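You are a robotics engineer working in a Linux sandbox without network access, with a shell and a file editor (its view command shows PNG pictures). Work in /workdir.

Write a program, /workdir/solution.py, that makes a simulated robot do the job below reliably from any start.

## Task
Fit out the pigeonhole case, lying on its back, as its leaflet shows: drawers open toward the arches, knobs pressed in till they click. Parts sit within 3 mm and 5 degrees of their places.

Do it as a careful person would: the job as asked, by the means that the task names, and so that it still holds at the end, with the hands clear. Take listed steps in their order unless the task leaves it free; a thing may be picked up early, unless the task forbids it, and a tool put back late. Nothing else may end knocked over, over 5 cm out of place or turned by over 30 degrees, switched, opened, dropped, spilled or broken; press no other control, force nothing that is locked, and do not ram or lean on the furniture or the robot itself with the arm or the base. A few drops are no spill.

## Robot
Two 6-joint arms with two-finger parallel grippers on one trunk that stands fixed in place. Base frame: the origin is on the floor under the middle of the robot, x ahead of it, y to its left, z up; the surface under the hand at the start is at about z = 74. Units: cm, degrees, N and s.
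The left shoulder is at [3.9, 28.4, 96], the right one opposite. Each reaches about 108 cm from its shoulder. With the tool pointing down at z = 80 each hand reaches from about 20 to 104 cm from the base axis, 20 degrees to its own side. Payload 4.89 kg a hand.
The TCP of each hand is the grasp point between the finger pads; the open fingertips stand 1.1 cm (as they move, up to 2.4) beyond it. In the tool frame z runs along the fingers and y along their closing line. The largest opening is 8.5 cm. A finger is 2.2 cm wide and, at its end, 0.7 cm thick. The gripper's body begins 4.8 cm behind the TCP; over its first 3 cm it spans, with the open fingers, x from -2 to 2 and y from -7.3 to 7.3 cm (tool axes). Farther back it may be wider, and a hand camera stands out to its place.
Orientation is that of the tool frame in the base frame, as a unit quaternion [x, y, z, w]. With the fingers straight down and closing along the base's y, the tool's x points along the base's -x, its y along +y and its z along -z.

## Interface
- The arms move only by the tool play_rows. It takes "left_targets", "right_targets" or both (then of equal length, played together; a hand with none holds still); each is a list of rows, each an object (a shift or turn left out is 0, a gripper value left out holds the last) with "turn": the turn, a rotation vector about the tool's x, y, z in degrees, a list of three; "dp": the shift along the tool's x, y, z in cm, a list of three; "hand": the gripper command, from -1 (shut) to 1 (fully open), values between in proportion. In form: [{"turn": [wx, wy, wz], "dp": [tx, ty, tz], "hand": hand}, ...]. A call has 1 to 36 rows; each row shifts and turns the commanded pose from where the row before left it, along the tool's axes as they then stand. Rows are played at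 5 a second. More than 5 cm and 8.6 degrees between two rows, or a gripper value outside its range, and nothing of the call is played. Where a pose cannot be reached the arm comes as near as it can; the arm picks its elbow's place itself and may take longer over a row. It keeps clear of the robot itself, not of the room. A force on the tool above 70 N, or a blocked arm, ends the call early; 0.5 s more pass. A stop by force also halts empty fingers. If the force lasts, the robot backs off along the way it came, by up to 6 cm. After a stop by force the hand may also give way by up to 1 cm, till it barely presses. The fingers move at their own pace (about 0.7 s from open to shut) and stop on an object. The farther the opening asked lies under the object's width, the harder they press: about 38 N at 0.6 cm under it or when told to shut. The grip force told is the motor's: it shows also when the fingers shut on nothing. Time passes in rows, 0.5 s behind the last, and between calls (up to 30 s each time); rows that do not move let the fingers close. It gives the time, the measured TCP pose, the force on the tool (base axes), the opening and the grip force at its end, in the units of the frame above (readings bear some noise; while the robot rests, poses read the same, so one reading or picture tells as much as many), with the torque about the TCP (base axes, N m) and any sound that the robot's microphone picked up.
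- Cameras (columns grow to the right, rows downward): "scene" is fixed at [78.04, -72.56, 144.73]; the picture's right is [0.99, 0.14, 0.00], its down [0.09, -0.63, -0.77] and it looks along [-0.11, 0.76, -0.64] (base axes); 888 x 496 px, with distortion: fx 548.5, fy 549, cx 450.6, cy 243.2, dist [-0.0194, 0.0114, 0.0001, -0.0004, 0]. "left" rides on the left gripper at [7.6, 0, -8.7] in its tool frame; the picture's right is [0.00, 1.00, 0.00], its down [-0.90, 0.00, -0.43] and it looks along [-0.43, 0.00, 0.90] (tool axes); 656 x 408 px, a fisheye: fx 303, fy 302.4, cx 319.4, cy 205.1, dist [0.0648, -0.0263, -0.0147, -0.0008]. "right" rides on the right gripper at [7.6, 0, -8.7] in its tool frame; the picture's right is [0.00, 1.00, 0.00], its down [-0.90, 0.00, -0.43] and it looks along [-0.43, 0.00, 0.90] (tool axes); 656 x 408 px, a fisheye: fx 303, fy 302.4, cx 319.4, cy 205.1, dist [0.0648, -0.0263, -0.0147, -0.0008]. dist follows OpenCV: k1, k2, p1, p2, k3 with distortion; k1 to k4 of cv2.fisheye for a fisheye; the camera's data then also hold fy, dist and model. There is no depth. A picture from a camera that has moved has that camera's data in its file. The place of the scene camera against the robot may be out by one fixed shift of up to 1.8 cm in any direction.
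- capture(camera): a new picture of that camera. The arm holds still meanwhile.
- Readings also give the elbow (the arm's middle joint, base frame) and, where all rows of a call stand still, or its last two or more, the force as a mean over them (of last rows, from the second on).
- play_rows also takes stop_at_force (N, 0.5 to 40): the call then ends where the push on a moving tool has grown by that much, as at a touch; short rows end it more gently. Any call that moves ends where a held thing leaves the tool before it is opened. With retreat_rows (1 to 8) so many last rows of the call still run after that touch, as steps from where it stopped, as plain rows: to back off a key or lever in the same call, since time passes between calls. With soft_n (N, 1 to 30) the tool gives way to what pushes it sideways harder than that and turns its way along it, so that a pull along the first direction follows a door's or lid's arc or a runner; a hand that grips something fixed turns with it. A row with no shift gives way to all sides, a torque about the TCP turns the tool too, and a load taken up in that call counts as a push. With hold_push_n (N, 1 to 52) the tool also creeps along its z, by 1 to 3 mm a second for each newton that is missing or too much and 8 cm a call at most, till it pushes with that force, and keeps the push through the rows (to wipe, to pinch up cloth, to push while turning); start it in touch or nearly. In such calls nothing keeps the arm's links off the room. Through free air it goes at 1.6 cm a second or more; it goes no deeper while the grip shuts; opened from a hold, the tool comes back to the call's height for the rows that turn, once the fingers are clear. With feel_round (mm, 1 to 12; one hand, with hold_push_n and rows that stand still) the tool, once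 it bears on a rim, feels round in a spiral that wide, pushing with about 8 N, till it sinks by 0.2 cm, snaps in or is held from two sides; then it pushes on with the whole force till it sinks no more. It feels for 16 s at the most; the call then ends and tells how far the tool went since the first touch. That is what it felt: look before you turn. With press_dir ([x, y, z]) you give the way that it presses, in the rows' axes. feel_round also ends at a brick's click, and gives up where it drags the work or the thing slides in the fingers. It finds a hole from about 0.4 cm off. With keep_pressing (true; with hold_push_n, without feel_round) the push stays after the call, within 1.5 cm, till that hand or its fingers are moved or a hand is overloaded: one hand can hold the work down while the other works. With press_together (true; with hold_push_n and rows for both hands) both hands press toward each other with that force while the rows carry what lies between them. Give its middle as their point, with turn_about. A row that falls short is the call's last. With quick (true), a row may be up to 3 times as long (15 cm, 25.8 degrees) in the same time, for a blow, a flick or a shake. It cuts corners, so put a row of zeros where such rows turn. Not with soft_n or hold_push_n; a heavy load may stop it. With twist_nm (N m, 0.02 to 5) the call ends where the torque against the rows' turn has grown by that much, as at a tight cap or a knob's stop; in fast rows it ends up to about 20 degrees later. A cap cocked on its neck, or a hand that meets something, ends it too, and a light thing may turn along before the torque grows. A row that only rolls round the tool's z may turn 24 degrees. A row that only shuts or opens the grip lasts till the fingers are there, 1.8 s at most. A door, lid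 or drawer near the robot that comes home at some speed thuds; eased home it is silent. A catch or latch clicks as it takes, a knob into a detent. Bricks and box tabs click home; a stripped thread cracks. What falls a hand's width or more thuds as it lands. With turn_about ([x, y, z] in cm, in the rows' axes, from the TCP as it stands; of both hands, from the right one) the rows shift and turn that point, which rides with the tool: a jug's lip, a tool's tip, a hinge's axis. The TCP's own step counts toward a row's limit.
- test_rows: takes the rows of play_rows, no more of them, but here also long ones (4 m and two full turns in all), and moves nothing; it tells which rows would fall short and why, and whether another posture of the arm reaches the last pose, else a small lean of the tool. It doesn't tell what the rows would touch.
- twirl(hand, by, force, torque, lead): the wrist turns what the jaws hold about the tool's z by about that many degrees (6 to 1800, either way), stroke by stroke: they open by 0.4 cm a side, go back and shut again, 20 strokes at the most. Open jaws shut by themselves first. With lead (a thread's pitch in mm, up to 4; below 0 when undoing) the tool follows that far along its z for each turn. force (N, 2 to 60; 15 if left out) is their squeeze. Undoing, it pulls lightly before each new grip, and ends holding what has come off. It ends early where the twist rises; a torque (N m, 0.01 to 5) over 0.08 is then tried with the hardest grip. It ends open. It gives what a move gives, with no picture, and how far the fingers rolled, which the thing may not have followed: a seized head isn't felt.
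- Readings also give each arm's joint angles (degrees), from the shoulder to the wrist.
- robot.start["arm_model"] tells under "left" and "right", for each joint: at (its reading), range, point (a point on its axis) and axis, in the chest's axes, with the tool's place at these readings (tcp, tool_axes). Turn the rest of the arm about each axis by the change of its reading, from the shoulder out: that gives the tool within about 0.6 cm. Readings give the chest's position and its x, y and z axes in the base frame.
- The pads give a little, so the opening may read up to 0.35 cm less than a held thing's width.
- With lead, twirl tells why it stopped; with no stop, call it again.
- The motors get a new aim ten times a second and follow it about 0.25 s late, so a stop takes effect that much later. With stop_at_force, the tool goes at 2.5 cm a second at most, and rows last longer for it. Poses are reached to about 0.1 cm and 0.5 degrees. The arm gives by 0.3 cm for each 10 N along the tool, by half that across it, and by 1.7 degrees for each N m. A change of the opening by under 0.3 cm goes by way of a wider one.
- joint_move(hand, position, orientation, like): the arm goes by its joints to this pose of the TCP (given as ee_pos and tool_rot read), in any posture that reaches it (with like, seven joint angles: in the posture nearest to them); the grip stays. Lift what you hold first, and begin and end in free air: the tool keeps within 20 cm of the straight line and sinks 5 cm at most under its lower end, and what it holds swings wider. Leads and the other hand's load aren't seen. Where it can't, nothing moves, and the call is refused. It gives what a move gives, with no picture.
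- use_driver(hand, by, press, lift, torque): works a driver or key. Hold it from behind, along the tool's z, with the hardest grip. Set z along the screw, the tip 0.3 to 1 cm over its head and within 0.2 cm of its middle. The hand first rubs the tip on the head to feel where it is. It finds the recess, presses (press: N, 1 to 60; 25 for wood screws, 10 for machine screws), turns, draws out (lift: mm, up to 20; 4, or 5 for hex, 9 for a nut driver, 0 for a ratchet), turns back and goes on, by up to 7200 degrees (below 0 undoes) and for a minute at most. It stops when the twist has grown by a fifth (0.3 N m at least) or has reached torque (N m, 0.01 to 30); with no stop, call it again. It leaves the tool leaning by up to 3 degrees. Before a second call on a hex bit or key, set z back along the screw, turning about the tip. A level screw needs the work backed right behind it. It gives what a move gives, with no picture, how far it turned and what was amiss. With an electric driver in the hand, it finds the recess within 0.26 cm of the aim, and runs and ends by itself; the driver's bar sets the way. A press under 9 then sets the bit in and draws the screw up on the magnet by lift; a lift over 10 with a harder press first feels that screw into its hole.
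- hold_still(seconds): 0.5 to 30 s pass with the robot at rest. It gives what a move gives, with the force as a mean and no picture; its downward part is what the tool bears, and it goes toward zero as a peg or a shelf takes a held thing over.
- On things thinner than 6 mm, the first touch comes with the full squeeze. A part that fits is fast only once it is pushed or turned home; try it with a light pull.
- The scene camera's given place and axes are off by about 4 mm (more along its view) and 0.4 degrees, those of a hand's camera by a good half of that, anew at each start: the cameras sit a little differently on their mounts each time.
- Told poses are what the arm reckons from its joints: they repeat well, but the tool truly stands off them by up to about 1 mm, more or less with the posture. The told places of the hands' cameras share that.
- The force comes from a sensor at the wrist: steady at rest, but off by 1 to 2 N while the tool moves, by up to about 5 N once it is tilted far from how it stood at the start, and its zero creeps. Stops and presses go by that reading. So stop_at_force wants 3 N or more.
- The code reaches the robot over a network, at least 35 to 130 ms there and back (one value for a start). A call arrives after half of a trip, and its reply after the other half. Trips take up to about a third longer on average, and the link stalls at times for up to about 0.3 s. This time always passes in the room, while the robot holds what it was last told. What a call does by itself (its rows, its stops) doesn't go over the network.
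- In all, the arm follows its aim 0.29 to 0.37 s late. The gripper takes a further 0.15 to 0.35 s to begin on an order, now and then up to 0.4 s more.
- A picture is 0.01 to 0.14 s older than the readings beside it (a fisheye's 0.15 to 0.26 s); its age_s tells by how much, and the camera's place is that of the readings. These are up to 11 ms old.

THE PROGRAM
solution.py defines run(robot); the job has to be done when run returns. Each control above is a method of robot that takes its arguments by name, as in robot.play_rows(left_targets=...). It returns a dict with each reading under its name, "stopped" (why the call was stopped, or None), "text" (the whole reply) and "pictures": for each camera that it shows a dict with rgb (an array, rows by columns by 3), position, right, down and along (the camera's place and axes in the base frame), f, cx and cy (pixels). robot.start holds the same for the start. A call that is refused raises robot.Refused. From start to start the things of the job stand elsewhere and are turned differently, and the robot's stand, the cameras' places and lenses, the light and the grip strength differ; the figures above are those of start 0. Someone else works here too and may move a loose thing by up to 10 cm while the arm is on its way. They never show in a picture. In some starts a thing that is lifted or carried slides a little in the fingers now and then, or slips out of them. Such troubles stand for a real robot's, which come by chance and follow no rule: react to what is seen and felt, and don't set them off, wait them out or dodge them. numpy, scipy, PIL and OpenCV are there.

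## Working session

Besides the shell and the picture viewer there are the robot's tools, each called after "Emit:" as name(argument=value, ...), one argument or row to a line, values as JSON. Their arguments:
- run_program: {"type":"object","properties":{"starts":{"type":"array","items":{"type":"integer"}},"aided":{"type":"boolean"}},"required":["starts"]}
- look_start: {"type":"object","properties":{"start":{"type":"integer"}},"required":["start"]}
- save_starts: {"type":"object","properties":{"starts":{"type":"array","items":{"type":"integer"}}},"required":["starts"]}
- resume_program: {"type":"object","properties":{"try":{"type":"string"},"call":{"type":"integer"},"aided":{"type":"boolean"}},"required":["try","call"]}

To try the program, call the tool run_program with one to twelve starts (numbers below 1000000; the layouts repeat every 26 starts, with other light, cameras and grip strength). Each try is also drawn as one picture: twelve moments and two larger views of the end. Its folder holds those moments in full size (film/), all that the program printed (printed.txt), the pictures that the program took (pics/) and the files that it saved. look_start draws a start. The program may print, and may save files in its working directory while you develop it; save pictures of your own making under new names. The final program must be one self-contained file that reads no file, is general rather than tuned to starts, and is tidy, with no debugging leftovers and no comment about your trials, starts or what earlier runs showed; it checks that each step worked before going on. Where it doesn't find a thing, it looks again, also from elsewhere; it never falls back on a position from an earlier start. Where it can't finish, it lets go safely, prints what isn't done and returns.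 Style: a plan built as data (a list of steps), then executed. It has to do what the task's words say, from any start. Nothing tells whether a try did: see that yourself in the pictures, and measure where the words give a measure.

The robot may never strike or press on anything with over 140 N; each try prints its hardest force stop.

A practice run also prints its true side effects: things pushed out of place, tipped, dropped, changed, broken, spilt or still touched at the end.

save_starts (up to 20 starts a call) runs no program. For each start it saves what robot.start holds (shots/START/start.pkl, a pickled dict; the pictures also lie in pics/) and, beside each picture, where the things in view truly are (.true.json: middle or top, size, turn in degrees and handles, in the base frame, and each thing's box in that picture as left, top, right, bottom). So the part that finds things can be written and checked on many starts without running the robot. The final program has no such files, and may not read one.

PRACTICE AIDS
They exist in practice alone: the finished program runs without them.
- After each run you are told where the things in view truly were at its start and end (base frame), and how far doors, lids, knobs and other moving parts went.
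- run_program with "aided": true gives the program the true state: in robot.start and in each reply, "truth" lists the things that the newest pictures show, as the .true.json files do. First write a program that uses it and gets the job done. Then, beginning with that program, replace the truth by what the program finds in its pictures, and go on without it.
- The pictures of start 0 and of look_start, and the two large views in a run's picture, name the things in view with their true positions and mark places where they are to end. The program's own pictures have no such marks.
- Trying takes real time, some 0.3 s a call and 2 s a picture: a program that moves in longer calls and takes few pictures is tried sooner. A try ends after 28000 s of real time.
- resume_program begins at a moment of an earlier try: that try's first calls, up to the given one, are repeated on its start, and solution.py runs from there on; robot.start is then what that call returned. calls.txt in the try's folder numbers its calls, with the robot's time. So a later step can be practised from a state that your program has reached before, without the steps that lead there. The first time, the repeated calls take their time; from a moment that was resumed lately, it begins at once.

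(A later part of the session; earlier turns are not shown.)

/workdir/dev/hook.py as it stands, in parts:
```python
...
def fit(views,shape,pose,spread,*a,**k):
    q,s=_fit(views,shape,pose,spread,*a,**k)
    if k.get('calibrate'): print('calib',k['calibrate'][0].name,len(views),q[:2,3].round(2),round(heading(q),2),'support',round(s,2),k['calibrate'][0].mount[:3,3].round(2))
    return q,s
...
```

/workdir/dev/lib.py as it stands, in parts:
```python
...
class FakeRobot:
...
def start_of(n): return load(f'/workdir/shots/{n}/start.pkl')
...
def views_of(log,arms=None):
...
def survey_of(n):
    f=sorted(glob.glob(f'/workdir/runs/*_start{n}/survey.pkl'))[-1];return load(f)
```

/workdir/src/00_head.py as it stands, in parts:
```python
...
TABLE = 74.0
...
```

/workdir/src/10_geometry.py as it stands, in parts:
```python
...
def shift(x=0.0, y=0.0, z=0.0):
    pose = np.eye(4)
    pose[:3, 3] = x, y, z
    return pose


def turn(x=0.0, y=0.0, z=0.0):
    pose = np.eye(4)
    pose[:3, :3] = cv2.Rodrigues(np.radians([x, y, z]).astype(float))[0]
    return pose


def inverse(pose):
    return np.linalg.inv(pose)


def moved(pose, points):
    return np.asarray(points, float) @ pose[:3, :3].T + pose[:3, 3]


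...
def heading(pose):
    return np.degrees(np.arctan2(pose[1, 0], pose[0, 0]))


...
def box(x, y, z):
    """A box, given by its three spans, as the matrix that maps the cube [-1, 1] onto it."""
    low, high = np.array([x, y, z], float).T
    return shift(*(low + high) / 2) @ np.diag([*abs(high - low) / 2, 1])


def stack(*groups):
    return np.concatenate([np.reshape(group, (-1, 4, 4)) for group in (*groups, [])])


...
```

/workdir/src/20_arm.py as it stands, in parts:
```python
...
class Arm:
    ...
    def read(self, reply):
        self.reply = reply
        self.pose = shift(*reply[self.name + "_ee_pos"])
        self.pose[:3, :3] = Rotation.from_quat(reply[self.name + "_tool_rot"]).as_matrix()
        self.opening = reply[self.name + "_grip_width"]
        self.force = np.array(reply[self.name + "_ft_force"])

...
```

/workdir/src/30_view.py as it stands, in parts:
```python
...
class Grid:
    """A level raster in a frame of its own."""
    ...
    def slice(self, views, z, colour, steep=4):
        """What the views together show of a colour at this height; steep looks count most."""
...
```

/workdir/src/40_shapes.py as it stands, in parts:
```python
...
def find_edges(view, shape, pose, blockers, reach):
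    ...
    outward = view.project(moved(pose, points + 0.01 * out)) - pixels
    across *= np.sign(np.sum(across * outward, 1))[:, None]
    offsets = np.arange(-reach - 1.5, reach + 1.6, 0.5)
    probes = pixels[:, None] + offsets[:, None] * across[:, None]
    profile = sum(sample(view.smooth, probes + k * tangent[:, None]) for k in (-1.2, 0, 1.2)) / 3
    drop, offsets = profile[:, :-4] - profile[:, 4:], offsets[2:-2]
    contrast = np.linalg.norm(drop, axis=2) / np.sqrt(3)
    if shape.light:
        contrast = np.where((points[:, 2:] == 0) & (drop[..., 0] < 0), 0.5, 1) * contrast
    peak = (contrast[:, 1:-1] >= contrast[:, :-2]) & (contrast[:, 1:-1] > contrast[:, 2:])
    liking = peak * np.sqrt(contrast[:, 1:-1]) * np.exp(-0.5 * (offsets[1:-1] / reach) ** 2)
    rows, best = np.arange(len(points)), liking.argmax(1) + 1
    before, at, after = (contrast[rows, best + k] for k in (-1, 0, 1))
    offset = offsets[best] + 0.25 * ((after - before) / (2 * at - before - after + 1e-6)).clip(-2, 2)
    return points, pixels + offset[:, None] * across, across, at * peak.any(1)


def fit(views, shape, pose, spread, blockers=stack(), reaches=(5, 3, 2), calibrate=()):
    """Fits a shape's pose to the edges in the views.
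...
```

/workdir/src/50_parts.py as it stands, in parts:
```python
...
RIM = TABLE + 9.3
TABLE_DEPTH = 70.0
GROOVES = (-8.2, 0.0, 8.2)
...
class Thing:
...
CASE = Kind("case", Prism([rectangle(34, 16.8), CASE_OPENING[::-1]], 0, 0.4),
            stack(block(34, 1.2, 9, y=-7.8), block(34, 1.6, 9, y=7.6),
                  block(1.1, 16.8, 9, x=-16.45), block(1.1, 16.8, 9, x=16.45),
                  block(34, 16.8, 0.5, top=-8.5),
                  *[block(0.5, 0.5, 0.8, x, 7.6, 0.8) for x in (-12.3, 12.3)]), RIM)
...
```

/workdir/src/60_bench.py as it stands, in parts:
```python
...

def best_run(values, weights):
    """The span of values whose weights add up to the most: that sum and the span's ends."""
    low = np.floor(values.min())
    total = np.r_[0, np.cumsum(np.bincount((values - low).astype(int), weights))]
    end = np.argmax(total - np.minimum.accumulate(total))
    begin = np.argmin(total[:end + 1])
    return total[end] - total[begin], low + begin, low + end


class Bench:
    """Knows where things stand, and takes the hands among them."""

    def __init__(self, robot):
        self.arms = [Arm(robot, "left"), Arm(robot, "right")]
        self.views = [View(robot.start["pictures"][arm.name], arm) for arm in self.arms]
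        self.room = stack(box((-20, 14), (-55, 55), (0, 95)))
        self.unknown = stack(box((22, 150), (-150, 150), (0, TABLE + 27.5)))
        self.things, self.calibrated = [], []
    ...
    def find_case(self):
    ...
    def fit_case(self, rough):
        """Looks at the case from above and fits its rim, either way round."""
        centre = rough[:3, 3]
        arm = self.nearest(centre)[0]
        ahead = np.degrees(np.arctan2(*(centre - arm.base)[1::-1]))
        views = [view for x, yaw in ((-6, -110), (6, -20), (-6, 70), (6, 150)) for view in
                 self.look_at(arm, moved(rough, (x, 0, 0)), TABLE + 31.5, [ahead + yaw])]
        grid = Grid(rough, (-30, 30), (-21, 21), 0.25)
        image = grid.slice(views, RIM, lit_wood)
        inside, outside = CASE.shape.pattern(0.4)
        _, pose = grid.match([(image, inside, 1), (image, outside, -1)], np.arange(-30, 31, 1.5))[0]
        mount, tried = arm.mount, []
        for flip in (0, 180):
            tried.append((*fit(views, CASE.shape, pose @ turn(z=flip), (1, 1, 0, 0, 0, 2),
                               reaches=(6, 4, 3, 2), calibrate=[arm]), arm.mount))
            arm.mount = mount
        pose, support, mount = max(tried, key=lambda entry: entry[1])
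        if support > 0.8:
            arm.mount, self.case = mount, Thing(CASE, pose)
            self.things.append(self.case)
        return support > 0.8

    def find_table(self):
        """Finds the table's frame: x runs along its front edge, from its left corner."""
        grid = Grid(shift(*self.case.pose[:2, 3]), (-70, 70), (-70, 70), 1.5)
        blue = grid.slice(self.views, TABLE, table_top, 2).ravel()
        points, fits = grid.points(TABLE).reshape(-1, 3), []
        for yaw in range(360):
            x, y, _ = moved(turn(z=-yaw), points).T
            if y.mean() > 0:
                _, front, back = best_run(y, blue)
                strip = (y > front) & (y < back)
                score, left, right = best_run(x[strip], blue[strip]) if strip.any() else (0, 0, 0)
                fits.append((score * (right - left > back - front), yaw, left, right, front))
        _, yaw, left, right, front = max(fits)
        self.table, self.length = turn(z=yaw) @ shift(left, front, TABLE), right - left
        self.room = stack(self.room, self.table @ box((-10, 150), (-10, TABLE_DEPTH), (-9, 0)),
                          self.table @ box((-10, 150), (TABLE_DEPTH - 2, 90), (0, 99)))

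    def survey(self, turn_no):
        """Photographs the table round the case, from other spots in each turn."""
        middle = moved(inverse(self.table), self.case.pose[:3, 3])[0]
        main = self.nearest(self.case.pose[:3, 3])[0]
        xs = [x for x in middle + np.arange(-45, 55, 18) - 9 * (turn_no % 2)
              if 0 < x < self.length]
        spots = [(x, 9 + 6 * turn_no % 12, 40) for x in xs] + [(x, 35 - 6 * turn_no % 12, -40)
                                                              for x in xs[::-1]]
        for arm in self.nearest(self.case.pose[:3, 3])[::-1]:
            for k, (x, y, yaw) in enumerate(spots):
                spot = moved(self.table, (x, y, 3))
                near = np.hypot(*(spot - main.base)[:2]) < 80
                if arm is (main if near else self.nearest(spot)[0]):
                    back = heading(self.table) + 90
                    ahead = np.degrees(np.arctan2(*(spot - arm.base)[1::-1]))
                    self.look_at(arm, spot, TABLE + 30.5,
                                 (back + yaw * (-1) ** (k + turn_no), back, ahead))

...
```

View /workdir/pics/a.png

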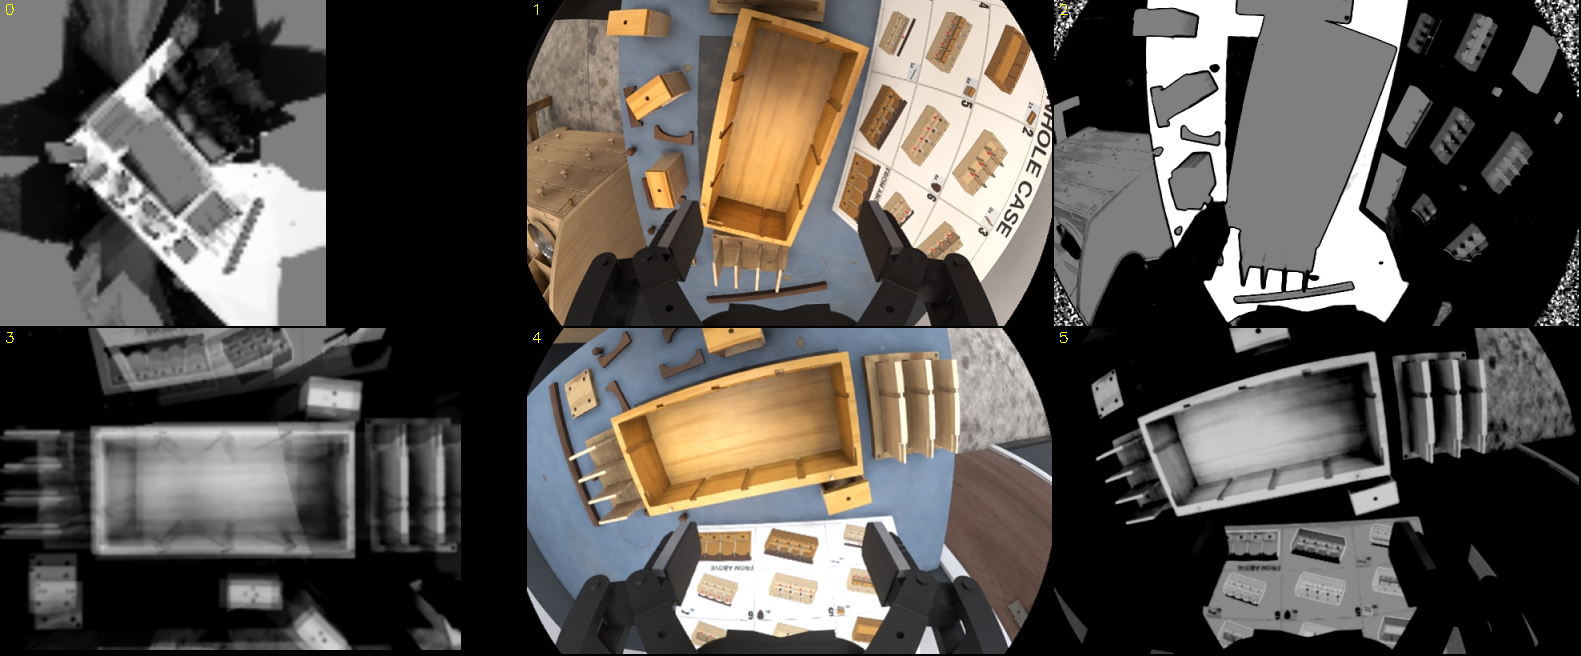

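```bash
cd /workdir && python3 - <<'EOF'
s=open('src/60_bench.py').read()
i=s.index('def best_run');j=s.index('class Bench')
s=s[:i]+s[j:]
i=s.index('        mount, tried = arm.mount, []');j=s.index('    def survey(')
s=s[:i]+'''        mount, tried = arm.mount, []
        for _ in range(4):
            pose, support = fit(views, CASE.shape, pose @ turn(z=180), (0.5, 0.5, 0, 0, 0, 1),
                                reaches=(9, 6, 4, 3, 2), calibrate=[arm])
            tried.append((support, pose, arm.mount))
        support, pose, arm.mount = max([*tried, (0.8, None, mount)], key=lambda entry: entry[0])
        if pose is not None:
            self.case = Thing(CASE, pose)
            self.things.append(self.case)
        return pose is not None

    def find_table(self):
        """Finds the table's frame: x runs along its front edge, from its left corner."""
        centre = self.case.pose[:3, 3]
        grid = Grid(shift(*centre), (-70, 70), (-70, 70), 1.0)
        blue = grid.slice(self.views, TABLE, table_top, 2).ravel()
        points, fronts = grid.points(TABLE).reshape(-1, 3), []

        def summed(along, weights):
            return np.cumsum(np.bincount(np.rint(along + 100).astype(int), weights, 201))

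        for yaw in np.arange(-80, 80) + round(np.degrees(np.arctan2(centre[1], centre[0]))) - 90:
            total = summed(moved(turn(z=-yaw), points - centre)[:, 1], blue)
            fronts += [(total[k + 36] - 2 * total[k] + total[k - 8], yaw, k - 99.5)
                       for k in range(55, 88)]
        _, yaw, front = max(fronts)
        x, y, _ = moved(turn(z=-yaw), points - centre).T
        total = summed(x, blue * (y > front) * (y < front + 36))
        left, right = np.argmin(total[:85]) - 99.5, np.argmax(total[115:]) + 15.5
        self.table = shift(*centre[:2]) @ turn(z=yaw) @ shift(left, front, TABLE)
        self.length = right - left
        self.room = stack(self.room, self.table @ box((-10, 150), (-10, TABLE_DEPTH), (-9, 0)),
                          self.table @ box((-10, 150), (TABLE_DEPTH - 2, 90), (0, 99)))

'''+s[j:]
open('src/60_bench.py','w').write(s)
s=open('src/40_shapes.py').read().replace("(drop[..., 0] < 0), 0.5, 1)","(drop[..., 0] < 0), 0.3, 1)");open('src/40_shapes.py','w').write(s)
EOF
cat > dev/t8.py <<'EOF'
exec(open('/workdir/dev/lib.py').read())
for n in range(14):
    D=survey_of(n);V,arms=views_of(D['log'][:6])
    for d in D['log'][:2]: arms[d['arm']].mount=d['mount']
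    b=Bench(FakeRobot(start_of(n)));b.arms=list(arms.values());b.views=V[:2];q=V[2:]
    def look_at(*a,**k): b.views.append(q.pop(0));return b.views[-1:]
    b.look_at=look_at
    t=time.time();b.find_case();b.find_table()
    print(n,b.case.pose[:2,3],round(heading(b.case.pose),1),b.table[:2,3],heading(b.table).round(),b.length,moved(inverse(b.table),b.case.pose[:3,3]),round(time.time()-t,1))
EOF
python3 dev/t8.py
```

```text
0 [64.89 12.82] -45.0 [18.22 20.59] -45.0 121.0 [38.5 27.5  9.3] 0.8
1 [72.    5.78] -44.8 [24.63 14.26] -45.0 122.0 [39.5 27.5  9.3] 0.8
2 [68.47 23.49] -45.0 [21.09 31.98] -45.0 123.0 [39.5 27.5  9.3] 0.8
3 [67.87  9.69] -54.4 [19.78 13.22] -45.0 120.0 [36.5 31.5  9.3] 0.8
4 [74.61 11.99] 154.0 [47.73 50.31] -73.0 124.0 [44.5 14.5  9.3] 0.8
5 [63.98  5.55] -46.2 [18.02 15.45] -45.0 121.0 [39.5 25.5  9.3] 0.7
6 [ 59.97 -51.73] -89.9 [ 33.47 -11.23] -90.0 111.0 [40.5 26.5  9.3] 0.7
7 [ 49.97 -36.78] -90.2 [17.14  0.  ] -85.0 111.0 [39.5 29.5  9.3] 0.8
8 [68.97 21.07] 125.1 [20.84 23.76] -44.0 122.0 [36.5 31.5  9.3] 0.8
9 [68.44 16.33] -45.0 [21.07 24.82] -45.0 123.0 [39.5 27.5  9.3] 0.9
10 [ 50.02 -31.78] -89.9 [23.52  7.72] -90.0 110.0 [39.5 26.5  9.3] 0.8
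11 [72.67 10.21] -58.1 [22.5 12.5] -46.0 121.0 [36.5 34.5  9.3] 0.8
12 [68.41  9.36] -44.8 [21.75 18.55] -45.0 117.0 [39.5 26.5  9.3] 0.8
13 [ 55.02 -31.79] -89.9 [26.83  7.23] -89.0 110.0 [39.5 27.5  9.3] 0.8
```

```bash
cd /workdir && python3 - <<'EOF'
s=open('src/60_bench.py').read()
i=s.index('        blue = grid.slice(self.views, TABLE, table_top, 2).ravel()');j=s.index('        self.room = stack(self.room, self.table @')
s=s[:i]+'''        blue = grid.slice(self.views, TABLE, table_top, 2).ravel()
        blue, points = np.maximum(blue, 0.3 * blue), grid.points(TABLE).reshape(-1, 3) - centre
        fits = []
        for yaw in np.arange(-170, -10) + round(np.degrees(np.arctan2(centre[1], centre[0]))):
            x, y, _ = moved(turn(z=-yaw), points).T
            total = np.histogram2d(x, y, 200, [(-100, 100)] * 2, weights=blue)[0].cumsum(0).cumsum(1)
            strips = total[:, TABLE_DEPTH:] - total[:, :-TABLE_DEPTH]
            front = np.argmax((strips[115:].max(0) - strips[:85].min(0))[50:90]) + 50
            left, right = strips[:85, front].argmin(), strips[115:, front].argmax() + 115
            fits.append((strips[right, front] - strips[left, front], yaw, left, right, front))
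        _, yaw, left, right, front = max(fits)
        self.table = shift(*centre[:2]) @ turn(z=yaw) @ shift(left - 99, front - 99, TABLE)
        self.length = right - left
'''+s[j:]
open('src/60_bench.py','w').write(s)
s=open('src/50_parts.py').read().replace("TABLE_DEPTH = 70.0","TABLE_DEPTH = 70");open('src/50_parts.py','w').write(s)
EOF
python3 dev/t8.py;  cat src/*.py dev/hook.py | sed "s/if k.get('calibrate'): print/if k.get('calibrate') and len(views)!=4: print/" > solution.py
```

```text
0 [64.89 12.82] -45.0 [17.7  24.25] -46.0 124 [41.  26.   9.3] 1.0
1 [72.    5.78] -44.8 [24.82 17.21] -46.0 124 [41.  26.   9.3] 0.9
2 [68.47 23.49] -45.0 [21.09 32.69] -45.0 124 [40.  27.   9.3] 0.9
3 [67.87  9.69] -54.4 [17.78 16.93] -46.0 124 [40.  31.   9.3] 0.9
4 [74.61 11.99] 154.0 [25.11 14.82] -45.0 116 [37.  33.   9.3] 0.9
5 [63.98  5.55] -46.2 [18.02 14.74] -45.0 122 [39.  26.   9.3] 0.9
6 [ 59.97 -51.73] -89.9 [ 34.67 -11.28] -91.0 111 [40.  26.   9.3] 0.9
7 [ 49.97 -36.78] -90.2 [24.68  3.67] -91.0 111 [40.  26.   9.3] 1.1
8 [68.97 21.07] 125.1 [20.89 25.31] -45.0 122 [37.  31.   9.3] 1.1
9 [68.44 16.33] -45.0 [21.26 27.76] -46.0 124 [41.  26.   9.3] 1.1
10 [ 50.02 -31.78] -89.9 [23.02  7.22] -90.0 110 [39.  27.   9.3] 0.9
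11 [72.67 10.21] -58.1 [21.76 11.63] -45.0 121 [37.  35.   9.3] 0.9
12 [68.41  9.36] -44.8 [21.23 20.79] -46.0 122 [41.  26.   9.3] 0.8
13 [ 55.02 -31.79] -89.9 [28.02  7.21] -90.0 110 [39.  27.   9.3] 0.8
```

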